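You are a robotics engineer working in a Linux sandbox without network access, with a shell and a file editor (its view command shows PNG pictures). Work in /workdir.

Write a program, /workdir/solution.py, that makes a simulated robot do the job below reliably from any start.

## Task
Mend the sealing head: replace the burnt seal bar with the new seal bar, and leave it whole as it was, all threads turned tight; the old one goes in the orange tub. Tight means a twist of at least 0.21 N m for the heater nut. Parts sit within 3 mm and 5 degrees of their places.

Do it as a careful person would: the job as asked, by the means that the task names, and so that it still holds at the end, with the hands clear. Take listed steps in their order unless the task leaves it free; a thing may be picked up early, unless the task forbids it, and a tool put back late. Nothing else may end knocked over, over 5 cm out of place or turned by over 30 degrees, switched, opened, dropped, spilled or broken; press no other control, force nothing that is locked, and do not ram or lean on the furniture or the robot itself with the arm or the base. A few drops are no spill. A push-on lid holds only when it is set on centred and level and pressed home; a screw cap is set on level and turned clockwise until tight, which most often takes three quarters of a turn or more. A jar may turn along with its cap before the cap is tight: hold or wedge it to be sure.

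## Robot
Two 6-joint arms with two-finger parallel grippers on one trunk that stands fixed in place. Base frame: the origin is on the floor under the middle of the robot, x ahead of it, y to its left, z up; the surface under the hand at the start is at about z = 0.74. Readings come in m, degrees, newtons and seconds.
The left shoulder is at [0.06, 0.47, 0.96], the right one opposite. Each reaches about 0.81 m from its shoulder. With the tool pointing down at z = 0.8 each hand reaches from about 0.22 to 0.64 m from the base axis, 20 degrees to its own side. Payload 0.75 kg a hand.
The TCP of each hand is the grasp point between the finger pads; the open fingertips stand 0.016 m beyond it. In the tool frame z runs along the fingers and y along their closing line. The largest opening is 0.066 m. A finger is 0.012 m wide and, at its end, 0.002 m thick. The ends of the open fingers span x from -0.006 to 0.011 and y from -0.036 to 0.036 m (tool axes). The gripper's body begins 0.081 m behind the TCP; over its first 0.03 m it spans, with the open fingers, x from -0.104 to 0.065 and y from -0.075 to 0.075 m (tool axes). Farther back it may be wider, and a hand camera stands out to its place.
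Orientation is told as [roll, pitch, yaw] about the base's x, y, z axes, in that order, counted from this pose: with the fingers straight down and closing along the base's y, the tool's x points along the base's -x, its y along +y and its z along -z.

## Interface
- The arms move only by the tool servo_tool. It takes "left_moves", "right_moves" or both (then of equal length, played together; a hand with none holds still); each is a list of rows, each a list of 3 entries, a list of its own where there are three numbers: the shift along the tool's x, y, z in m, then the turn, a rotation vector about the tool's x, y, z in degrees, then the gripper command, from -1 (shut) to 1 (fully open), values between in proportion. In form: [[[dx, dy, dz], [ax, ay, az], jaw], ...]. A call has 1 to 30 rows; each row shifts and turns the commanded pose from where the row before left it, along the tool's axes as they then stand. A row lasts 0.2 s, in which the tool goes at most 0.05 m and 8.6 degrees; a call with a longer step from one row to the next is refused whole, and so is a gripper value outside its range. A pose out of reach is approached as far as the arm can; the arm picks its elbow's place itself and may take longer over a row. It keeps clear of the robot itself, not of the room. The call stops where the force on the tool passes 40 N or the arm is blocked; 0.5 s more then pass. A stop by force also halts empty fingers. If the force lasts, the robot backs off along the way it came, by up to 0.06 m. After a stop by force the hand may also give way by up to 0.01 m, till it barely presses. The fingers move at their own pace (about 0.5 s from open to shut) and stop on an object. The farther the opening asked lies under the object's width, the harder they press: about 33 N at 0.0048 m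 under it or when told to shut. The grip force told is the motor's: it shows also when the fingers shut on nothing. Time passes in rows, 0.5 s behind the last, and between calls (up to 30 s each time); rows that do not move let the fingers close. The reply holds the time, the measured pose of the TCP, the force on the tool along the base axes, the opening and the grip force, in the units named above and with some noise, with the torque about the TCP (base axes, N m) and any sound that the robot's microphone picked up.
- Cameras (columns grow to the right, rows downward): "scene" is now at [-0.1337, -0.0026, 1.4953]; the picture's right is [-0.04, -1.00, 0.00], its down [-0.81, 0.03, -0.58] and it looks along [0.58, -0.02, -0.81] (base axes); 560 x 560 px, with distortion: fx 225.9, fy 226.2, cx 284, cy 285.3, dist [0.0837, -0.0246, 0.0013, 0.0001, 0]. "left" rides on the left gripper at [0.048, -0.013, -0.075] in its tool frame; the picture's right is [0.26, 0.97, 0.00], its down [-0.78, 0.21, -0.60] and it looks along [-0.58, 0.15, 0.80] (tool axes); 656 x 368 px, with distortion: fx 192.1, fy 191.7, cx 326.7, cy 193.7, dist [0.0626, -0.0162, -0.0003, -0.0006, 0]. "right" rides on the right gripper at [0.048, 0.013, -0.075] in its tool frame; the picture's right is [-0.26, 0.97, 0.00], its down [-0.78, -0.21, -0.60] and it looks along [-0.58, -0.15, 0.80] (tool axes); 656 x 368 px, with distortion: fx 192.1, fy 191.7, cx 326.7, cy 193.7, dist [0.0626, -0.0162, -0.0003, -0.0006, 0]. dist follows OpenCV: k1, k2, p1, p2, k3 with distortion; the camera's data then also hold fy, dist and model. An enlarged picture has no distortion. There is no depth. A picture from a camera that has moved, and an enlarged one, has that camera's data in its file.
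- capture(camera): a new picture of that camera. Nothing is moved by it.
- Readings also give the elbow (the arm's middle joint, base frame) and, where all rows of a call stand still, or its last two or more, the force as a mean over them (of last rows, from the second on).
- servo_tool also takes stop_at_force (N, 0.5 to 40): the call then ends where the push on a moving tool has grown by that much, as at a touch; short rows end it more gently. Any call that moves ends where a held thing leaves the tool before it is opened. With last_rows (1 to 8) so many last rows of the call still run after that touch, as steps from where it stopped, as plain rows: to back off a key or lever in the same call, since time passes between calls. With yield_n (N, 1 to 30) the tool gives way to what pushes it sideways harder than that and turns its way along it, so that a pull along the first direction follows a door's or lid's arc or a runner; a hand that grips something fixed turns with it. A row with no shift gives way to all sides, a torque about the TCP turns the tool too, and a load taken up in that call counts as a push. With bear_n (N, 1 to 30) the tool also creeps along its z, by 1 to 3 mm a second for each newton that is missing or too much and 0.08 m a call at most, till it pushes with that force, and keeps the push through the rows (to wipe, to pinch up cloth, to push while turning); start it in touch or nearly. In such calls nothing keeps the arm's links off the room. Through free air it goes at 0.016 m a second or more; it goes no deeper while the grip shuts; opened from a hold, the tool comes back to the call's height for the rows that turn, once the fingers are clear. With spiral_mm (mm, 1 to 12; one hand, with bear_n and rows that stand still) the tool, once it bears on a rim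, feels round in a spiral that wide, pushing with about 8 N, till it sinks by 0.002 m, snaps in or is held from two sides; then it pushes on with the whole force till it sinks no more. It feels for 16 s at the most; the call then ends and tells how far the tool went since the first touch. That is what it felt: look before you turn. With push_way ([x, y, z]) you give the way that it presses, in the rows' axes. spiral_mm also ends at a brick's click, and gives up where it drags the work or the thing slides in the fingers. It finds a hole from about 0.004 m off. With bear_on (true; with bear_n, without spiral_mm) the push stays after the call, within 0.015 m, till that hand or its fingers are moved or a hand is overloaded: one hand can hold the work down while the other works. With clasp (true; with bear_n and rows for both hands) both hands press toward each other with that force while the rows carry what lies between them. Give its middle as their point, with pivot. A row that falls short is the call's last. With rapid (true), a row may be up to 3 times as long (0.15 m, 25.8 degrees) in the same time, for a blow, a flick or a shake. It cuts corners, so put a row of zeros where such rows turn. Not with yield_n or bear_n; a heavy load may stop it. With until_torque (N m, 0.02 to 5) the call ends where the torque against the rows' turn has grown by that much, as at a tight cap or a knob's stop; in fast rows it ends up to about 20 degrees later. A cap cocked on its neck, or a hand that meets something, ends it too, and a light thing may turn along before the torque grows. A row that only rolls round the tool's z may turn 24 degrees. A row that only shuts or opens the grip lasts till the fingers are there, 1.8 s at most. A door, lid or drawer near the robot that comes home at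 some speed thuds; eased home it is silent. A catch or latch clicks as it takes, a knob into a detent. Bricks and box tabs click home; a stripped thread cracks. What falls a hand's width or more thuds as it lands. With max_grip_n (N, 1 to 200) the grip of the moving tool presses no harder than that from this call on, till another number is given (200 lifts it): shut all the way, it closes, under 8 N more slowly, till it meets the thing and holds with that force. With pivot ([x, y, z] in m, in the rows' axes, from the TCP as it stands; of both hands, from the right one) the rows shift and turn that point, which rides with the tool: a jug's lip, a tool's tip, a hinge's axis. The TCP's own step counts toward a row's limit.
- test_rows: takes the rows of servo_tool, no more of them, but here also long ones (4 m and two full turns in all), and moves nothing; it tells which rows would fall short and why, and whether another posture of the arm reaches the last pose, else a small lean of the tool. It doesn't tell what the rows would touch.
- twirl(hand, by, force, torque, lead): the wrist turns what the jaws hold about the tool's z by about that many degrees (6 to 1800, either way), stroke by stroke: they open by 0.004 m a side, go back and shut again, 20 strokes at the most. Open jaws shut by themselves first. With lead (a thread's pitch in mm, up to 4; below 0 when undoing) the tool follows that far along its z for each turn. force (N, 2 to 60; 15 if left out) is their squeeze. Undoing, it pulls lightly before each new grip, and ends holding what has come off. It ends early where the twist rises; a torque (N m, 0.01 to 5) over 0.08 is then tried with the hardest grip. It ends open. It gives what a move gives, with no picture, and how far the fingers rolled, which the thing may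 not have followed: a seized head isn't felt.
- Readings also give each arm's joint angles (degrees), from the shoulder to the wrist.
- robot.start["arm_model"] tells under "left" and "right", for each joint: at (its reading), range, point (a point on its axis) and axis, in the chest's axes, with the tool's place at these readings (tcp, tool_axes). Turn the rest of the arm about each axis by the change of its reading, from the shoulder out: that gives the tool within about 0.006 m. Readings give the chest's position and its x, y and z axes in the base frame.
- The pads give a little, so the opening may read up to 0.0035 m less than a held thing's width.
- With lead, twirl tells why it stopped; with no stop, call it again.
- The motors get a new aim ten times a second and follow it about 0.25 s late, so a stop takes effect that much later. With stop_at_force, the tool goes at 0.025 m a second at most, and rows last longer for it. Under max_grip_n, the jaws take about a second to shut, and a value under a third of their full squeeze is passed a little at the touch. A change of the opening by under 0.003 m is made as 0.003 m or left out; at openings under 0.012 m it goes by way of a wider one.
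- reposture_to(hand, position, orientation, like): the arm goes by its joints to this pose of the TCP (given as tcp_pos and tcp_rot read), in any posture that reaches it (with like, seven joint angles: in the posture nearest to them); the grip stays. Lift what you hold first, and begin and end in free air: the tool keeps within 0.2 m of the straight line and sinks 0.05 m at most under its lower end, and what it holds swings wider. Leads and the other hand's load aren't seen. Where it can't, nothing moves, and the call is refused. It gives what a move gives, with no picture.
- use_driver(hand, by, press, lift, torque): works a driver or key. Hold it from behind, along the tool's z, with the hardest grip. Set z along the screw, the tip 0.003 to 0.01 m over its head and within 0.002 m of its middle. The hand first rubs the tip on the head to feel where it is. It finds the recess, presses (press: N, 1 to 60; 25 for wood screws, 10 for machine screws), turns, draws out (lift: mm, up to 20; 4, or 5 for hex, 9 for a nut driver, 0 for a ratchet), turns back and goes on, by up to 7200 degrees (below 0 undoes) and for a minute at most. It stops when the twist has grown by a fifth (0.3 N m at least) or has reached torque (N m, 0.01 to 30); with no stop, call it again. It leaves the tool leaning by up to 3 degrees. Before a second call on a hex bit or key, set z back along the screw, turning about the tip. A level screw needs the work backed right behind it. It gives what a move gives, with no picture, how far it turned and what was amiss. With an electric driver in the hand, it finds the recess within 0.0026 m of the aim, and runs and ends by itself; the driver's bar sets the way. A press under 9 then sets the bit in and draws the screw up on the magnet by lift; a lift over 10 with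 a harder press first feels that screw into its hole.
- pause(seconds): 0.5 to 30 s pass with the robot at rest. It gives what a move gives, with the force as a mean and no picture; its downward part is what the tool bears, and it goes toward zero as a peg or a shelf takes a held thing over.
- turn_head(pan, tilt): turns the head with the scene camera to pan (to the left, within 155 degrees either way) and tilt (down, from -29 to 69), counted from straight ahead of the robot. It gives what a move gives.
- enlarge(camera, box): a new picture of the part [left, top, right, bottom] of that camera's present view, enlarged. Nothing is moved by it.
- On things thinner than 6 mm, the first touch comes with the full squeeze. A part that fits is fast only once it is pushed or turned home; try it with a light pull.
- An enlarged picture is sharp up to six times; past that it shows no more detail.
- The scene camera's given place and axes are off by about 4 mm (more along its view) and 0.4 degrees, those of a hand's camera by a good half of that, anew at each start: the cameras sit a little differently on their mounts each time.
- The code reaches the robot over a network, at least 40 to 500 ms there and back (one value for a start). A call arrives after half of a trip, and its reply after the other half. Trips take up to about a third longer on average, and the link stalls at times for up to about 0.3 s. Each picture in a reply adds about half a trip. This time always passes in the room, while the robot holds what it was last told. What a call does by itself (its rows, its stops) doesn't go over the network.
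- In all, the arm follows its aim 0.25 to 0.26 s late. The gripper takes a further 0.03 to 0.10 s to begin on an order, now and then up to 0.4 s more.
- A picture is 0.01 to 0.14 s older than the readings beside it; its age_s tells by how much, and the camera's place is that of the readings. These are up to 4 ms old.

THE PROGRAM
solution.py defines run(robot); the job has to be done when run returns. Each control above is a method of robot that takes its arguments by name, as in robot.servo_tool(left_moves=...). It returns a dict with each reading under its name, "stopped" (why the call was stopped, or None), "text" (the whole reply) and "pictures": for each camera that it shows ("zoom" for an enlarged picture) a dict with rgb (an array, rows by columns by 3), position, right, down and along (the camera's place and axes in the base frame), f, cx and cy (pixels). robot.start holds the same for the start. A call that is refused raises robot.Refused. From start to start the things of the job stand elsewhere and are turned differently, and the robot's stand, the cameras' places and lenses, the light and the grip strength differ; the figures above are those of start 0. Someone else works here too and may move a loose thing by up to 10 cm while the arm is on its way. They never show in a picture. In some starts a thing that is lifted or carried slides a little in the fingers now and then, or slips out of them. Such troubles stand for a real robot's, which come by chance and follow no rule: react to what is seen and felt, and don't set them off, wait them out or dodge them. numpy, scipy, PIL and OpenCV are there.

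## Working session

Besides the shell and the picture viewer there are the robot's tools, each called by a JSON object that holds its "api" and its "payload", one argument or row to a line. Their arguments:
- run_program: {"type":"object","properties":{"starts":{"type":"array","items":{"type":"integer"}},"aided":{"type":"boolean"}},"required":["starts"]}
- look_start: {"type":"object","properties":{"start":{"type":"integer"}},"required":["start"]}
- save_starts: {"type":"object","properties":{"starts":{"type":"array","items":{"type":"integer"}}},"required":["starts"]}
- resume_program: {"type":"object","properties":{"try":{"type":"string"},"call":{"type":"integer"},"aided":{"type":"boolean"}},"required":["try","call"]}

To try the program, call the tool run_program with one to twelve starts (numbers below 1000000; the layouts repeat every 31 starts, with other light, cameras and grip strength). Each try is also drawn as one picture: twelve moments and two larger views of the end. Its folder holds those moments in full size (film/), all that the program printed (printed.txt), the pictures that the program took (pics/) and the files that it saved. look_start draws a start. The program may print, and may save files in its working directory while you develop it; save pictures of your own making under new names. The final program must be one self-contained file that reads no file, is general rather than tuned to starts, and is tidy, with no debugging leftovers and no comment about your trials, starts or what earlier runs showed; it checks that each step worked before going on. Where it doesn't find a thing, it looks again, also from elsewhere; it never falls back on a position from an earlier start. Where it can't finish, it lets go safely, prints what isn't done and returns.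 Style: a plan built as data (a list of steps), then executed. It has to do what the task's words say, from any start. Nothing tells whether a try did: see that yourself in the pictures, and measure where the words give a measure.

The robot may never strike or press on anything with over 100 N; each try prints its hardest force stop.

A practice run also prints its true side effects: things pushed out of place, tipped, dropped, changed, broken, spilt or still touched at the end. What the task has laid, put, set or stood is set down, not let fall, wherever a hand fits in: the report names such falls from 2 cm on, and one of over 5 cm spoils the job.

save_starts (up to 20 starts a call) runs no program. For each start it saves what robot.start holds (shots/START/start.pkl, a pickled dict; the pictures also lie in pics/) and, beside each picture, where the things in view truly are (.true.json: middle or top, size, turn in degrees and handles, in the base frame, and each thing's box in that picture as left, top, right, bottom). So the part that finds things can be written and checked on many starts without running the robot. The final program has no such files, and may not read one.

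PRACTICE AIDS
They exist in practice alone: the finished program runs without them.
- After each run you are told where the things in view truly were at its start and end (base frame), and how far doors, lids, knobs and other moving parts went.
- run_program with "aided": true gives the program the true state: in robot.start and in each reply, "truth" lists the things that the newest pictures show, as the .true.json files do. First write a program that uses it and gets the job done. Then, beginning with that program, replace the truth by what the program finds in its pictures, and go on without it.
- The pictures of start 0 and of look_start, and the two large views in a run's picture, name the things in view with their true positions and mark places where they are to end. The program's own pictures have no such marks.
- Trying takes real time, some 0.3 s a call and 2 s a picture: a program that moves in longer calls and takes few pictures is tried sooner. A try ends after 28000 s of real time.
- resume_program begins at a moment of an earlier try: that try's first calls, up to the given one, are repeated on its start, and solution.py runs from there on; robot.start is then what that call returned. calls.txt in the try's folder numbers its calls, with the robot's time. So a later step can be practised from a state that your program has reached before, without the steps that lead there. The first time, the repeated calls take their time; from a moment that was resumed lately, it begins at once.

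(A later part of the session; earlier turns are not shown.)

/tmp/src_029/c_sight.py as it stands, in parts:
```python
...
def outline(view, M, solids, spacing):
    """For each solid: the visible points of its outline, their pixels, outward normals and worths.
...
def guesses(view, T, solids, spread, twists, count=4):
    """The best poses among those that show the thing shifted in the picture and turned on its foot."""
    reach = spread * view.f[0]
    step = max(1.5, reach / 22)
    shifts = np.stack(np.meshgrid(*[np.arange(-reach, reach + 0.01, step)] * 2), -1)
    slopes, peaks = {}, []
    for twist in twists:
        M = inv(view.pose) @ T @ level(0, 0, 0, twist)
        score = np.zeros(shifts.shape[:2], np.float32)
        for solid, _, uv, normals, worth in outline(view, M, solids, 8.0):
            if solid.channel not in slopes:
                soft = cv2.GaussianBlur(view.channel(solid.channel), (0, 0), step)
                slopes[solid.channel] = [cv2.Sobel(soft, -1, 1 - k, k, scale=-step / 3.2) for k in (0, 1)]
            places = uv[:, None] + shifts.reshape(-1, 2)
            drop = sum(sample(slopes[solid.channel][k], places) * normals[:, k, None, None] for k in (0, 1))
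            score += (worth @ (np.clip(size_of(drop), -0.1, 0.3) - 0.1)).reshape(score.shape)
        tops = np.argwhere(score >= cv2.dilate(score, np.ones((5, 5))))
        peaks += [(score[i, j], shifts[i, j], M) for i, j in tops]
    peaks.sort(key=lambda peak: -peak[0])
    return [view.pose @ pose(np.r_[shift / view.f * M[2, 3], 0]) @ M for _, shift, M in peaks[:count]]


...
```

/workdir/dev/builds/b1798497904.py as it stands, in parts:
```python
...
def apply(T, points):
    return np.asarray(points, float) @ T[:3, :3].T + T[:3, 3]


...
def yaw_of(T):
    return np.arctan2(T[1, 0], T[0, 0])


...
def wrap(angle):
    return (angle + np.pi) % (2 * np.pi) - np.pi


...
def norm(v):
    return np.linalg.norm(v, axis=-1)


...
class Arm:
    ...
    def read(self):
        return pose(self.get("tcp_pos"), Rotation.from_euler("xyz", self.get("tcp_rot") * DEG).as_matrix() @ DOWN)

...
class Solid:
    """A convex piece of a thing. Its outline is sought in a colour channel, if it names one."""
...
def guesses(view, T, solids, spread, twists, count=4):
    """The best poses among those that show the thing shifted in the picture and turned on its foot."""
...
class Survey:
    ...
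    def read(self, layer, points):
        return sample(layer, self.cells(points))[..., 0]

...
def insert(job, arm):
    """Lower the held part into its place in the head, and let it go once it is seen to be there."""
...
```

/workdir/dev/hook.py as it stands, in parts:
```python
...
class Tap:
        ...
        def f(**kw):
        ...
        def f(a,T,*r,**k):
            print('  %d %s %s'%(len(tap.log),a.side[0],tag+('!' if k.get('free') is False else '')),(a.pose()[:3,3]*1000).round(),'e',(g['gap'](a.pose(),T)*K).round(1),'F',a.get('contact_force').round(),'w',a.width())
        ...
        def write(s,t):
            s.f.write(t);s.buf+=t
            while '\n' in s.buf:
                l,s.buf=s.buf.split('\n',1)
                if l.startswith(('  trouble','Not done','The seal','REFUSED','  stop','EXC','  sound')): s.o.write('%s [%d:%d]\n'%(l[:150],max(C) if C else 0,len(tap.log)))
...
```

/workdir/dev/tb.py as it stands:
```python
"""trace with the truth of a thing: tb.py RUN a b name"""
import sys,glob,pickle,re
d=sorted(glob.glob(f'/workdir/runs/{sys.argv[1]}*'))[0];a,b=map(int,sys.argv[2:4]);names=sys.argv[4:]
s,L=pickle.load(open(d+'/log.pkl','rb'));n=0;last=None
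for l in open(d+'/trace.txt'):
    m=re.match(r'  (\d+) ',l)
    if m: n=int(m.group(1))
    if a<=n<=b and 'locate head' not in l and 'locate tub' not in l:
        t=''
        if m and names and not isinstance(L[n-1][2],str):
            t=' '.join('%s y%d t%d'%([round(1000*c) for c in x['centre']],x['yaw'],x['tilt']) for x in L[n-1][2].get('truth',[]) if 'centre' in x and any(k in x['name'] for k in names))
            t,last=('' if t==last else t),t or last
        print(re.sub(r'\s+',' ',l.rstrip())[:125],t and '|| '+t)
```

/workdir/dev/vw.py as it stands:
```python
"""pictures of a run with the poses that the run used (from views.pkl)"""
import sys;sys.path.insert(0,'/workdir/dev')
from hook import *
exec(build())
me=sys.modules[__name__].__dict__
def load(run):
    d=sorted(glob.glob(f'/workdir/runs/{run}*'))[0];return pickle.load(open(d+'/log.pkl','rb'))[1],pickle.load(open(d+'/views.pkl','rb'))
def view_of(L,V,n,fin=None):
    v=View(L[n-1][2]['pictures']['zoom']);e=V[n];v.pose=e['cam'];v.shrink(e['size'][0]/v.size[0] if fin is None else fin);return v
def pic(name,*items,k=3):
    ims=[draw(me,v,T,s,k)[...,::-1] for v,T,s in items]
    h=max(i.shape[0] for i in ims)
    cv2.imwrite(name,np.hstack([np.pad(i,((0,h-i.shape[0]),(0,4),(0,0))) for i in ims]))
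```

```bash
cd /workdir; cat > /tmp/z.py <<'E'
import sys;sys.path.insert(0,'/workdir/dev')
from vw import *
def S(e): return [Solid(p,c,w,o) for p,c,w,o in e['solids']]
for run,ns in (('030_start1',(482,507,555,582)),('030_start3',(506,563)),('030_start10',(340,364)),('030_start16',(325,))):
    L,V=load(run)
    for n in ns:
        e=V[n];v=view_of(L,V,n);s=S(e);T=e['T'];sl=[0.03,0.03,0.015,6*DEG,6*DEG,15*DEG];t=time.time()
        G=guesses(v,T,s,WIDE,2*SMALL_TWISTS,24);o=[]
        for g in G:
            R,sc=fit(v,T,s,sl,start=g);o.append((sc,(inv(T)@g)[:2,3]*1000,yaw_of(inv(T)@g)/DEG,(inv(T)@R)[:3,3]*1000,yaw_of(inv(T)@R)/DEG))
        k=int(np.argmax([x[0] for x in o]));print(run,n,'f %.0f'%v.f[0],v.size,'was %.2f'%e['sc'],'best #%d %.2f'%(k,o[k][0]),o[k][3].round(),round(o[k][4],1),'| first:',[('%.2f'%x[0],*x[1].round().astype(int).tolist(),round(x[2])) for x in o[:4]],'t %.1f'%(time.time()-t))
E
python3 /tmp/z.py
```

```text
030_start1 482 f 305 [596 339] was 0.20 best #1 0.20 [-26.  -8.  -0.] 2.7 | first: [('0.11', -25, -8, 0), ('0.20', -23, -10, 8), ('0.09', -20, -13, 8), ('0.03', -23, -14, -8)] t 1.2
030_start1 507 f 308 [656 373] was 0.34 best #2 0.34 [-16. -13.   0.] 5.1 | first: [('0.06', -26, -12, 0), ('0.09', -9, -12, 0), ('0.34', -21, -13, 8), ('0.12', -28, -16, 8)] t 1.2
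030_start1 555 f 307 [600 341] was 0.16 best #7 0.16 [-1. -6.  4.] 2.4 | first: [('0.12', -25, -8, 0), ('0.10', -22, -12, 8), ('0.09', -23, -14, -8), ('0.06', -2, -8, 0)] t 1.2
030_start1 582 f 304 [597 339] was 0.14 best #6 0.19 [-9. -7. -2.] 2.9 | first: [('0.11', -26, -7, 0), ('0.12', -21, -12, 8), ('0.07', -3, -8, 0), ('0.03', -22, -14, -8)] t 1.2
030_start3 506 f 340 [656 373] was 0.33 best #0 0.23 [-6.  4. -1.] -0.6 | first: [('0.23', -10, 7, 0), ('0.11', -30, 7, 0), ('0.11', 32, 5, 0), ('0.08', -28, 7, -8)] t 1.2
030_start3 563 f 332 [656 373] was 0.27 best #0 0.21 [-6.  4. -1.] -0.7 | first: [('0.21', -9, 6, 0), ('0.12', -30, 6, 0), ('0.12', 29, 5, 0), ('0.13', 22, 6, 0)] t 1.2
030_start10 340 f 289 [656 373] was 0.32 best #19 0.33 [  4. -11.   0.] -2.0 | first: [('0.32', 2, -15, 0), ('0.30', -9, -12, 0), ('0.27', -19, -11, 0), ('0.30', -28, -10, 0)] t 0.9
030_start10 364 f 289 [656 373] was 0.32 best #0 0.32 [  4. -11.   1.] -2.0 | first: [('0.32', 5, -14, 0), ('0.28', -9, -12, 0), ('0.27', -19, -11, 0), ('0.30', 11, -16, 0)] t 0.9
030_start16 325 f 289 [656 373] was 0.33 best #0 0.33 [-3. -9. -0.] -1.9 | first: [('0.33', -7, -10, 0), ('0.21', -17, -9, 0), ('0.24', 10, -13, 0), ('0.24', -14, -11, 8)] t 0.9
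```

```bash
cd /workdir; sed -i 's/G=guesses(v,T,s,WIDE,2\*SMALL_TWISTS,24)/G=guesses(v,T,s,WIDE,np.arange(-8,9,2)*DEG,12)/' /tmp/z.py; python3 /tmp/z.py; cat > /tmp/z2.py <<'E'
import sys;sys.path.insert(0,'/workdir/dev')
from vw import *
for run in ['030_start%d'%k for k in (1,2,3,10,16,28)]:
    L,V=load(run);C=pickle.load(open('/workdir/runs/'+run+'/ck.pkl','rb'));o=[]
    for k in sorted(C)[3:]:
        n=C[k][0];h=[t for nm,kw,r in L[:n] if not isinstance(r,str) for t in r.get('truth',[]) if t['name']=='head carrier' and 'centre' in t][-1];P=C[k][1]['things']['head']['pose']
        o.append('%d:%d,%d,%d'%(k,*(1000*(P[:2,3]-h['centre'][:2])),wrap(yaw_of(P)-h['yaw']*DEG)/DEG))
    print(run[4:],*o,C[k][1]['arms']['left'][0]['offsets']/DEG,C[k][1]['arms']['right'][0]['offsets']/DEG)
E
python3 /tmp/z2.py
```

```text
030_start1 482 f 305 [596 339] was 0.20 best #0 0.22 [-27.  -6.   5.] 2.4 | first: [('0.22', -24, -8, 2), ('0.15', -24, -9, 4), ('0.11', -25, -8, 0), ('0.20', -24, -9, 6)] t 0.9
030_start1 507 f 308 [656 373] was 0.34 best #8 0.34 [-16. -13.   0.] 5.1 | first: [('0.11', -26, -12, 2), ('0.06', -26, -12, 0), ('0.11', -25, -13, 4), ('0.06', -25, -9, -2)] t 0.8
030_start1 555 f 307 [600 341] was 0.16 best #1 0.20 [-28.  -7.   1.] 2.1 | first: [('0.17', -24, -9, 2), ('0.20', -24, -10, 4), ('0.12', -25, -8, 0), ('0.13', -22, -10, 6)] t 0.9
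030_start1 582 f 304 [597 339] was 0.14 best #3 0.21 [-25.  -7.  -1.] 2.3 | first: [('0.14', -24, -9, 2), ('0.19', -22, -9, 4), ('0.11', -26, -7, 0), ('0.21', -23, -10, 6)] t 0.9
030_start3 506 f 340 [656 373] was 0.33 best #5 0.33 [-6.  5. -1.] -0.7 | first: [('0.23', -10, 7, 0), ('0.27', -10, 7, -2), ('0.08', -10, 7, 2), ('0.14', -30, 6, -2)] t 0.7
030_start3 563 f 332 [656 373] was 0.27 best #5 0.27 [-7.  4. -1.] -0.5 | first: [('0.21', -9, 6, 0), ('0.26', -8, 6, -2), ('0.27', -9, 5, 2), ('0.12', -30, 6, 0)] t 0.7
030_start10 340 f 289 [656 373] was 0.32 best #0 0.32 [  4. -11.   0.] -2.1 | first: [('0.32', 2, -15, 0), ('0.26', 6, -14, -2), ('0.30', -9, -12, 0), ('0.27', -19, -11, 0)] t 0.5
030_start10 364 f 289 [656 373] was 0.32 best #1 0.32 [  4. -11.   1.] -2.0 | first: [('0.30', 7, -15, -2), ('0.32', 5, -14, 0), ('0.28', 8, -15, -4), ('0.29', -7, -11, -2)] t 0.5
030_start16 325 f 289 [656 373] was 0.33 best #11 0.33 [-3. -9. -0.] -2.0 | first: [('0.32', -6, -10, -2), ('0.33', -7, -10, 0), ('0.33', -4, -9, -4), ('0.23', -15, -8, -2)] t 0.5
start1 3:-3,1,0 4:-4,5,0 5:-3,0,0 6:4,-4,-2 7:3,-2,-2 8:2,-3,-2 9:1,-4,-2 10:-4,0,0 11:2,-4,-2 12:6,-4,-2 13:10,-6,-3 [-0.03 -0.19  0.37 -1.24  1.43  0.44] [-0.77  0.07 -0.18  4.8  -0.27  0.37]
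start2 3:-9,-7,0 4:-7,-2,0 5:-6,-6,0 6:-5,0,0 7:-6,3,0 8:-6,3,0 9:-5,2,0 10:-7,-6,1 11:-2,3,0 12:-1,9,-2 13:-4,2,-1 14:-4,-2,0 15:-2,-10,0 [ 0.67  0.75  0.03  0.2  -2.84 -0.57] [ 0.06 -0.22  0.34 -1.59  0.63  0.38]
start3 3:-2,1,1 4:-1,5,1 5:0,3,2 6:3,0,2 7:0,1,2 8:2,3,3 9:1,2,2 10:0,1,2 11:2,3,2 12:4,-3,2 13:2,-2,3 [ 0.3   0.01  0.36 -1.71  0.5  -0.79] [ 0.04  0.02 -0.44 -1.11 -0.63 -0.3 ]
start10 3:10,6,0 4:11,4,0 5:9,3,0 6:2,0,-1 7:0,1,-1 8:-5,2,-2 9:-2,2,-2 10:9,5,0 11:0,0,-2 12:-1,0,-3 13:0,1,-2 14:11,7,0 [-0.21  0.24 -0.45 -2.86 -0.08  0.31] [ 0.41  0.05 -0.13 -1.39  0.69  0.44]
start16 3:5,1,0 4:10,5,-1 5:8,2,0 6:6,-2,-1 7:2,1,0 8:-3,0,-1 9:0,1,-1 10:8,3,0 11:-6,0,-2 12:-3,0,-2 13:5,-2,-1 14:7,2,0 15:5,-6,0 [ 0.37  2.04 -0.57 -0.43 -3.92 -0.01] [ 0.65  0.16 -0.44 -0.98  0.28  0.64]
start28 3:2,5,1 4:6,15,1 5:1,18,1 6:0,4,2 7:3,8,2 8:0,5,2 9:2,6,2 10:3,14,1 11:8,8,2 12:5,5,2 13:1,6,2 14:1,12,1 15:0,14,0 16:2,12,0 17:2,5,2 18:1,12,0 19:2,5,2 [-0.54 -0.37  0.69 -3.32  2.97  0.27] [ 0.04  0.35 -0.41 -1.31 -1.52 -0.48]
```

```bash
cd /workdir; python3 - <<'E'
def sub(f,a,b):
    s=open(f).read(); assert s.count(a)==1,(f,a,s.count(a)); open(f,'w').write(s.replace(a,b))
sub('src/c_sight.py','for solid, _, uv, normals, worth in outline(view, M, solids, 8.0):','for solid, points, uv, normals, worth in outline(view, M, solids, 8.0):')
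sub('src/c_sight.py','places = uv[:, None] + shifts.reshape(-1, 2)','places = uv[:, None] + shifts.reshape(-1, 2) * M[2, 3] / apply(M, points)[:, None, 2:]')
sub('src/c_sight.py','"""The best poses among those that show the thing shifted in the picture and turned on its foot."""','"""The best poses among those with the thing shifted across the view and turned on its foot."""')
E
python3 /tmp/z.py
```

```text
030_start1 482 f 305 [596 339] was 0.20 best #0 0.57 [-15.  -7.   0.] 2.2 | first: [('0.57', -15, -6, 2), ('0.57', -15, -6, 4), ('0.56', -15, -5, 0), ('0.50', -16, -3, -2)] t 0.9
030_start1 507 f 308 [656 373] was 0.34 best #4 0.45 [-17.  -9.   1.] 2.3 | first: [('0.42', -19, -9, 2), ('0.40', -19, -10, 4), ('0.45', -19, -9, 0), ('0.40', -17, -9, 6)] t 0.7
030_start1 555 f 307 [600 341] was 0.16 best #0 0.60 [-16.  -7.   0.] 2.2 | first: [('0.60', -15, -6, 2), ('0.60', -15, -6, 4), ('0.59', -15, -5, 0), ('0.44', -16, -3, -2)] t 0.8
030_start1 582 f 304 [597 339] was 0.14 best #1 0.61 [-15.  -7.   0.] 2.2 | first: [('0.58', -15, -5, 2), ('0.61', -15, -6, 4), ('0.61', -15, -4, 0), ('0.47', -16, -7, 6)] t 0.8
030_start3 506 f 340 [656 373] was 0.33 best #1 0.28 [-7.  4. -0.] -0.4 | first: [('0.25', -7, 5, 0), ('0.28', -7, 5, -2), ('0.20', -7, 5, 2), ('0.15', -21, 5, -2)] t 0.7
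030_start3 563 f 332 [656 373] was 0.27 best #0 0.28 [-6.  4. -1.] -0.4 | first: [('0.28', -7, 4, 0), ('0.27', -7, 5, -2), ('0.27', -7, 4, 2), ('0.14', -22, 5, 0)] t 0.7
030_start10 340 f 289 [656 373] was 0.32 best #5 0.33 [  4. -11.   0.] -2.1 | first: [('0.31', 2, -12, 0), ('0.32', 1, -13, 2), ('0.30', -6, -11, 0), ('0.26', -9, -10, 0)] t 0.5
030_start10 364 f 289 [656 373] was 0.32 best #1 0.31 [  4. -11.   1.] -2.0 | first: [('0.31', 3, -12, -2), ('0.31', 2, -12, 0), ('0.30', 2, -12, 2), ('0.28', -6, -10, 0)] t 0.5
030_start16 325 f 289 [656 373] was 0.33 best #2 0.34 [-3. -9. -0.] -2.0 | first: [('0.33', -4, -9, -2), ('0.34', -6, -9, 0), ('0.34', -6, -9, 2), ('0.32', -1, -8, -4)] t 0.5
```

```bash
cd /workdir; for s in 27 29; do echo start $s; for n in $(grep "left the tool" runs/029_start$s/trace.txt | awk '{print $2}'); do python3 dev/tb.py 029_start$s $((n-5)) $((n+1)) "new seal" | grep -v "held\| st " | cut -c1-170; echo; done; grep -c " load " runs/029_start$s/trace.txt; done; cat dev/test_bar.py | head -30
```

```text
start 27
 40 l mv [405. 194. 763.] e [ 1. -1.2 -0.1 -0.3 -0.4 -0. ] F [ 1. -1. 2.] w 0.043 || [403, 205, 750] y180 t0
 43 l mv [404. 197. 806.] e [-0.4 1. -2.3 0.3 0.2 -0.1] F [ 2. -1. -7.] w 0.0235 || [403, 205, 794] y180 t1
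 44 load 0.70 [ 1.2 -1.3 -1.6] [ 0. -1.3 -0. ] 
 45 l mv [374. 236. 838.] e [ 0.2 -1.3 2.1 -0.2 -0.5 -0. ] F [ 1. 0. -0.] w 0.0 
 trouble: the left arm was stopped on its way 

7
start 29
 57 l mv [467. 187. 808.] e [-1.2 0.9 -1.5 0.1 0.2 -0. ] F [-1. -0. -7.] w 0.0236 || [466, 188, 796] y-3 t1
 58 load 0.67 [ 0.1 -1.4 -1.4] [ 0. 0.4 -0. ] 
 59 l mv [447. 213. 827.] e [ 9.6 -13.8 -11.7 -0. 0. -0.1] F [ 2. -1. 0.] w 0.0 || [465, 176, 750] y22 t0
 trouble: the left arm was stopped on its way 

 78 l mv [469. 172. 794.] e [ 1.4 -1.2 -13.7 -0.3 -0.4 -0. ] F [ 2. -2. -0.] w 0.0 || [466, 174, 750] y21 t0
 trouble: the left arm was stopped on its way 

7
import sys;sys.path.insert(0,'/workdir/dev')
from hook import *
exec(build())
def shuffle(job,part):
    arm=fetch(job,part)
    T=arm.carried()
    arm.move(pose((-.03,.04,.03))@arm.pose(),.01);check_load(arm);job.look_at_load(arm)
    lay_aside(job,arm)
PLAN[2:]=[('shuffle',shuffle,'new bar')]*2
run0=run
def run(robot): main(globals(),robot)
```

```bash
cd /workdir; python3 dev/tb.py 030_start2 572 730 "heater nut" "heater block" | grep "seat\|step\|trouble\|felt" | cut -c1-150; cat > /tmp/z.py <<'E'
import sys;sys.path.insert(0,'/workdir/dev')
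from vw import *
for run in ['030_start%d'%k for k in (2,10,16,28,3)]+['028_start17']:
    L,V=load(run);o=[]
    for n in sorted(V):
        if V[n]['tag'].startswith('seat') and 'nut' in V[n]['tag'] and n-1 in V and V[n-1]['tag']=='see head':
            tr=[t for t in L[n-1][2]['truth'] if t['name']=='heater nut' and 'centre' in t]
            if not tr: continue
            t=min(tr,key=lambda t:norm(t['centre']-V[n]['R'][:3,3]))
            o.append('%.0f/%.0f'%(V[n]['R'][2,3]*1000-800,t['centre'][2]*1000-809))
    print(run,*o)
E
python3 /tmp/z.py
```

```text
 574 seat left nut rise 7.0 0.65 [-0.2 0.3 -0.6] [-0. -0. 0.] 
 [step 14 call 574 t 736.4] 
 583 seat left nut rise 7.0 0.61 [-0.1 -0.3 0.3] [-0.1 0.1 -0. ] 
 591 seat left nut rise 5.9 0.66 [-0.1 0.3 -0.1] [-0.1 0.1 0. ] 
 599 seat left nut rise 4.7 0.66 [-0.2 0.2 -0.2] [-0.1 0.1 -0. ] 
 608 seat left nut rise 3.5 0.69 [-0. -0.1 0.2] [-0.1 0.1 -0. ] 
 616 seat left nut rise 2.5 0.73 [-0.2 0.5 -0.5] [-0.2 0.1 -0. ] 
 625 seat left nut rise 1.1 0.68 [ 0.1 -0.2 0.4] [-0.1 0.1 -0. ] 
 634 seat left nut rise 0.2 0.55 [ 0.4 -0.3 0.9] [-0.1 0.1 0. ] 
 [step 15 call 635 t 817.7] 
 646 seat left nut rise 1.1 0.76 [-0.5 0.1 -0.6] [-0.2 0.1 0. ] 
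 671 seat left nut rise 0.8 0.81 [-0.1 0.1 -0.3] [-0.2 0.1 0. ] 
 695 seat left nut rise 0.7 0.80 [-0.5 -0.1 0.2] [-0.2 0.1 0. ] 
 felt 0 3 8 0 6 2 7 -1 2 -2 1 -1 1 -3 -2 0 -1 -1 5 7 5 4 4 6 2 0 -1 0 2 8 4 4 -1 -1 -3 -1 4 -1 5 4 0 0 1 -2 -1 -1 2 4 | grip  
 trouble: the left nut does not get tight 
030_start2 0/0 1/1 2/2 4/3 5/4 6/5 7/7 7/7 7/7 0/0 2/1 3/2 4/3 5/4 7/5 7/6 8/7 7/7 7/7 8/7 6/6 5/5 4/4 3/3 2/2 1/1 6/9 7/9 6/9 5/9 4/9 2/9 1/9 1/9 1/9 1/9 1/9 1/9 1/9 1/9 1/9 1/9 1/9 1/9 1/9 1/9 1/9 1/9 1/9 1/9 1/9 1/9 1/9 1/9 1/9
030_start10 0/0 1/1 3/2 4/3 5/4 6/5 7/6 7/7 8/7 0/0 1/1 2/2 3/3 4/4 6/5 7/7 7/7 7/7 8/7 8/7 6/6 5/5 4/4 3/3 1/2 1/1 7/7 7/7 6/6 5/5 3/4 4/4 4/4 3/4 3/4 3/4 3/4 3/4
030_start16 0/0 2/1 3/2 4/3 5/4 7/5 7/6 7/7 7/7 -0/0 1/1 2/2 3/3 5/4 6/5 7/6 7/7 7/7 5/7 7/7 6/6 5/5 4/4 3/3 1/2 0/1 7/8 7/8 6/8 5/8 4/8 2/8 1/8 0/8 1/8 1/8 1/8 5/11 -2/11 -4/-54 -4/-54 0/-54 -5/-54
030_start28 -0/0 1/1 2/2 3/3 4/4 6/5 7/7 7/7 7/7 0/0 2/1 3/2 4/3 6/4 6/5 8/6 8/7 8/7 7/7 7/7 5/6 4/5 2/4 1/3 0/2 2/1 7/7 7/7 6/6 5/5 4/4 3/3 2/2 0/1 1/1 0/0 1/0 1/1 1/0 1/0 1/0 1/0 1/0
030_start3 -0/0 1/1 2/2 3/3 4/4 5/5 6/6 7/7 7/7 0/0 1/1 3/2 3/3 4/4 6/5 7/7 7/7 7/7 7/7 8/7 6/7 5/6 5/5 4/4 3/2 2/1
028_start17 1/0 2/1 7/2 9/3 5/4 5/4 6/5 7/6 8/7 8/7 7/7 1/0 1/1 3/2 4/3 5/4 6/5 7/7 8/7 8/7 7/7 8/7 7/7 6/5 5/4 4/3 3/2 2/1 9/7 8/7 7/6 6/5 5/4 4/3 2/2 2/1 2/1 1/0 1/0 2/1 1/0 0/0 0/0 1/0 1/0 1/0 0/0
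```

```bash
cd /workdir; ls; ls src dev; wc -l src/*.py; cat src/a_geom.py src/b_arm.py
```

```text
dev
pics
runs
shots
solution.py
src
start0
dev:
G.pkl
Ms.pkl
Ms2.pkl
Ms3.pkl
__pycache__
a.png
b.png
ba.py
builds
cal.py
ctl.py
dry.py
exp.py
fm.py
hook.py
jl.py
job.py
kin.py
lay.py
lg.py
lg2.py
mk.py
mkx.py
model.py
mont.py
pl.py
rp.py
sc1.py
sc2.py
sc3.py
sc4.py
sc5.py
sc6.py
st.py
st1.pkl
sv.py
sv2.py
sv3.py
t1.py
t10.py
t11.py
t12.py
t13.py
t14.py
t15.py
t16.py
t17.py
t18.py
t2.py
t3.py
t4.py
t5.py
t6.py
t7.py
t8.py
t9.py
tb.py
test_bar.py
tt.py
vis.py
vw.py
x_ledge.py
x_rep.py
yaw.py
z12.png
z14.png
z7.png

src:
a_geom.py
b_arm.py
c_sight.py
d_shapes.py
e_survey.py
f_job.py
g_moves.py
h_plan.py
   87 src/a_geom.py
  239 src/b_arm.py
  190 src/c_sight.py
  135 src/d_shapes.py
   88 src/e_survey.py
  170 src/f_job.py
  307 src/g_moves.py
  220 src/h_plan.py
 1436 total
"""Mend the sealing head: swap the burnt seal bar for the new one and put the head together again.

The head is drawn to a place that both arms reach, taken apart, rebuilt and pushed back. Things are
found by colour from above, then measured by fitting their outlines in enlarged hand-camera
pictures; the same fits correct the arms' readings. The job is the list PLAN at the end.
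Units are metres and radians unless a name or a comment says otherwise.
"""
from contextlib import suppress
from dataclasses import dataclass

import cv2
import numpy as np
from scipy.optimize import least_squares
from scipy.spatial import ConvexHull
from scipy.spatial.transform import Rotation

TABLE = 0.74
DEG = np.pi / 180
DOWN = np.diag([-1.0, 1.0, -1.0])


class Trouble(Exception):
    """A step did not work."""


# ---------------------------------------------------------------- poses

def turn(vector):
    return Rotation.from_rotvec(vector).as_matrix()


def rotvec(R):
    return Rotation.from_matrix(R[:3, :3]).as_rotvec()


def pose(p=(0, 0, 0), R=np.eye(3)):
    T = np.eye(4)
    T[:3, :3], T[:3, 3] = R, p
    return T


def level(x, y, z, yaw=0.0):
    return pose((x, y, z), turn([0, 0, yaw]))


def inv(T):
    return pose(-T[:3, :3].T @ T[:3, 3], T[:3, :3].T)


def apply(T, points):
    return np.asarray(points, float) @ T[:3, :3].T + T[:3, 3]


def raised(T, dz):
    return pose((0, 0, dz)) @ T


def backed(T, distance):
    """A tool's pose drawn back along its fingers."""
    return T @ pose((0, 0, -distance))


def at_height(T, z):
    return raised(T, z - T[2, 3])


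def yaw_of(T):
    return np.arctan2(T[1, 0], T[0, 0])


def tilt_of(T):
    return np.arccos(min(1.0, abs(T[2, 2])))


def wrap(angle):
    return (angle + np.pi) % (2 * np.pi) - np.pi


def gap(A, B):
    """The shift and the turn, in base axes, that take B to A."""
    return np.r_[A[:3, 3] - B[:3, 3], rotvec(A[:3, :3] @ B[:3, :3].T)]


def norm(v):
    return np.linalg.norm(v, axis=-1)


# ---------------------------------------------------------------- arms

STILL = ((0, 0, 0), (0, 0, 0))
FINEST = 0.0004          # the size of a pixel on a thing; finer pictures only add knurls and grain


class Chain:
    """Kinematics of one arm, from the model that the robot gives."""
    JOINTS = [0, 1, 3, 4, 5, 6]

    def __init__(self, model, chest):
        axes = np.array(model["axis"])[self.JOINTS]
        mirror = -np.sign(axes[0, 2])
        self.signs = np.array([mirror, 1, 1, mirror, 1, mirror])
        self.axes = axes * (self.signs / norm(axes))[:, None]
        self.zero = self.angles(model["at"])
        self.points = np.array(model["point"])[self.JOINTS] + chest
        self.tool = pose(np.array(model["tcp"]) + chest, turn(rotvec(np.array(model["tool_axes"]).T)))
        self.shoulder = self.points[1]

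    def angles(self, readings):
        """Joint angles, counted the same way round on both arms."""
        return np.array(readings)[self.JOINTS] * self.signs * DEG

    def forward(self, q):
        """The tool's pose and the Jacobian."""
        T, lines = np.eye(4), []
        for point, axis, R in zip(self.points, self.axes, turn(self.axes * (q - self.zero)[:, None])):
            lines.append((apply(T, point), T[:3, :3] @ axis))
            T = T @ pose(point - R @ point, R)
        T = T @ self.tool
        points, axes = np.array(lines).transpose(1, 0, 2)
        return T, np.c_[np.cross(axes, T[:3, 3] - points), axes].T

    def fk(self, q):
        return self.forward(q)[0]

    def ik(self, T, q):
        q = np.array(q, float)
        for _ in range(40):
            F, J = self.forward(q)
            error = gap(T, F)
            if np.abs(error).max() < 1e-6:
                break
            step = np.linalg.solve(J.T @ J + 1e-6 * np.eye(6), J.T @ error)
            q += step * min(1, 0.5 / np.abs(step).max())
        return q

    def posture(self, T):
        """Elbow-up joint angles for a pose that points roughly down."""
        dx, dy = T[:2, 3] - self.shoulder[:2]
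        bearing = -np.arctan2(dy, dx)
        q = np.array([bearing, 0.3, 1.3, 0, 1.4, 0])
        q[5] = wrap(yaw_of(T) - yaw_of(self.fk(q)))
        q = self.ik(T, q)
        q[5] = wrap(q[5])
        return q

    def span(self, T):
        """How far the wrist is from the shoulder at this pose."""
        return norm(T[:3, 3] - 0.2 * T[:3, 2] - self.shoulder)

    def within_reach(self, T):
        """The pose itself, or leaning outward just so far that the arm need not be stretched straight."""
        axis = np.cross(T[:3, 3] - self.shoulder, [0, 0, 1])
        for lean in np.arange(0, 20, 0.5) * DEG:
            leaning = pose(T[:3, 3], turn(lean * axis / norm(axis)) @ T[:3, :3])
            if self.span(leaning) < 0.596:
                return leaning
        raise Trouble("the place is out of reach")


class Arm:
    """One arm. Its poses are true ones: the readings corrected by joint offsets found by sight.

    Friction leaves each joint behind its command by a lag that depends on the way it last moved.
    The lags are learnt from every move and added to the next commands.
    """
    LAG_PER_REACH = np.array([[0, -1.8, 0, 0, 0, 0], [0, -4.5, 0, 0, 0, 0]]) * DEG

    def __init__(self, job, side):
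        self.job, self.side = job, side
        start = job.reading
        self.chain = Chain(start["arm_model"][side], np.array(start["chest position"]))
        self.command = self.first_command()
        self.opening = 0.066
        self.offsets = np.zeros(6)
        self.lags = np.array([[0.15, -0.1, 0.3, 0.2, 0.2, 0.25], [-0.15, -2.6, -0.3, -0.2, -0.3, -0.25]]) * DEG
        self.lens = View(start["pictures"][side])
        self.mount = inv(self.read()) @ self.lens.pose
        self.mount_shift = np.eye(4)
        self.sighted = False
        self.load, self.held, self.gauge = None, None, 0.0

    def first_command(self):
        """At the start the tool is told to point straight down, and the shoulder sags under that."""
        q = self.joints()
        T, J = self.chain.forward(q)
        q[1] += J[3:, 1] @ rotvec(DOWN @ T[:3, :3].T)
        return pose(self.chain.fk(q)[:3, 3], DOWN)

    def get(self, name):
        return np.array(self.job.reading[f"{self.side}_{name}"])

    def read(self):
        return pose(self.get("tcp_pos"), Rotation.from_euler("xyz", self.get("tcp_rot") * DEG).as_matrix() @ DOWN)

    def joints(self):
        return self.chain.ik(self.read(), self.chain.angles(self.get("joint angles")))

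    def pose(self):
        return self.chain.fk(self.joints() + self.offsets)

    def width(self):
        return float(self.get("grip_width"))

    def carried(self):
        """The pose of the part in the hand."""
        return self.pose() @ self.held

    def distance(self, T):
        return norm(T[:2, 3] - self.chain.shoulder[:2])

    def lag_table(self, q):
        return self.lags + self.LAG_PER_REACH * (self.distance(self.chain.fk(q)) - 0.55)

    def lag(self):
        q = self.joints()
        return self.chain.ik(self.command, q) - q

    def play(self, rows, **options):
        """Play rows of (shift, turn); tell whether they ran to their end."""
        jaw = float(np.clip(self.opening / 0.033 - 1, -1, 1))
        for i in range(0, len(rows), 30):
            moves = [[list(map(float, shift)), [float(a / DEG) for a in by], jaw] for shift, by in rows[i:i + 30]]
            if self.job.call("servo_tool", **{self.side + "_moves": moves}, **options)["stopped"]:
                self.command = self.read()
                return False
        for shift, by in rows:
            self.command = self.command @ pose(shift, turn(by))
        return True

    def follow(self, poses, **options):
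        """Command these poses, in the frame of the readings, one after the other."""
        rows, A = [], self.command
        for B in poses:
            step = inv(A) @ B
            shift, by = step[:3, 3], rotvec(step)
            n = int(max(norm(shift) / 0.048, norm(by) / (8.4 * DEG))) + 1
            rows += [(turn(by * i / n).T @ shift / n, by / n) for i in range(n)]
            A = B
        return self.play(rows, **options)

    def move(self, T, pace=0.03, free=True):
        """Go to a true pose along a straight line, `pace` metres a row; only a free move must get there."""
        chain, q0, T = self.chain, self.joints(), self.chain.within_reach(T)
        start = chain.fk(q0 + self.offsets)
        q1 = chain.posture(T) - self.offsets
        if abs(wrap(q1[5] - q0[5])) < 0.1:
            q1[5] = q0[5] + wrap(q1[5] - q0[5])
        n = int(max(norm(gap(T, start)[:3]) / pace, norm(gap(T, start)[3:]) / (8 * DEG),
                    abs(q1[5] - q0[5] - q1[0] + q0[0]) / (8 * DEG))) + 1
        lag, q, way, poses = self.lag(), q0, np.zeros(6), []
        for s in np.arange(1, n + 1) / n:
            between = q0 + s * (q1 - q0) + self.offsets
            F = pose(start[:3, 3] + s * (T[:3, 3] - start[:3, 3]), chain.fk(between)[:3, :3])
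            step = chain.ik(F, between) - self.offsets - q
            moving = np.abs(step) > 0.1 * DEG / n
            way = np.where(moving, np.sign(step), way)
            before, lag = lag, np.where(moving, np.where(step > 0, *self.lag_table(q + step)), lag)
            if not poses and np.abs(lag - before).max() > 0.5 * DEG:
                poses.append(chain.fk(q + before + 0.85 * (lag - before)))
            q = q + step
            poses.append(chain.fk(q + lag))
        done = self.follow(poses)
        if free:
            if not done or norm(gap(self.pose(), T)[:3]) > 0.03:
                raise Trouble(f"the {self.side} arm was stopped on its way")
            self.learn(q0, way)

    def learn(self, q0, way):
        q, lag = self.joints(), self.lag()
        table = self.lag_table(q)
        for j in np.flatnonzero((q - q0) * way > 0.2 * DEG):
            k = int(way[j] < 0)
            surprise = np.clip(lag[j] - table[k, j], -1.5 * DEG, 1.5 * DEG)
            self.lags[[k, 1 - k], j] += np.array([0.6, 0.4]) * surprise

    def settle(self, T, across=0.0006, along=0.002, tries=6):
        """Creep up to a true pose; the stiffly running waist and shoulder rest where they can."""
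        chain = self.chain
        weights = 1 / np.array([3e-4, 3e-4, 6e-4, 0.5 * DEG, 0.5 * DEG, 0.3 * DEG])
        for _ in range(tries):
            q = self.joints()
            F, J = chain.forward(q + self.offsets)
            error = gap(T, F)
            if norm(error[:2]) < across and abs(error[2]) < along and abs(error[5]) < 0.4 * DEG \
                    and norm(error[3:5]) < DEG:
                return True
            if abs(error[2]) < along / 2:
                error[2] = 0
            free = np.abs(np.linalg.solve(J, error)) > np.array([0.12, 0.45, 0, 0, 0, 0]) * DEG
            step = np.zeros(6)
            step[free] = np.linalg.lstsq(weights[:, None] * J[:, free], weights * error, rcond=None)[0]
            way = np.sign(step) * (np.abs(step) > 0.06 * DEG)
            lag, (forth, back) = self.lag(), 0.8 * self.lag_table(q)
            lag = np.where(way > 0, np.maximum(lag, forth), np.where(way < 0, np.minimum(lag, back), lag))
            if not self.follow([chain.fk(q + step * np.abs(way) + lag)]):
                break
            self.learn(q, way)
        return False

    def relax(self):
        """Command the middle of the friction band, so that the arm neither pushes nor creeps."""
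        q = self.joints()
        self.follow([self.chain.fk(q + self.lag_table(q).mean(0))])

    def grip(self, opening):
        self.opening = opening
        self.play([STILL])

    def roll(self, to, opening, sink=0.0, pace=24 * DEG, **options):
        """Set the fingers, then turn the wrist alone; its angle grows anticlockwise as seen from above."""
        angle = to - self.joints()[5] - self.lag()[5]
        n = int(abs(angle) / pace + 0.01) + 1
        rows = [STILL] * (opening != self.opening) + [((0, 0, sink / n), (0, 0, -angle / n))] * n
        self.opening = opening
        return self.play(rows, **options)

    def view(self, points, margin):
        """An enlarged picture of where these points should be, placed by the true pose."""
        tool = self.pose()
        self.lens.pose = tool @ self.mount_shift @ self.mount
        view = self.job.enlarge(self.side, self.lens, points, margin)
        view.pose = tool @ self.mount_shift @ inv(self.read()) @ view.pose
        view.shrink(min(1, apply(inv(view.pose), points)[:, 2].mean() / view.f[0] / FINEST))
        return view
```

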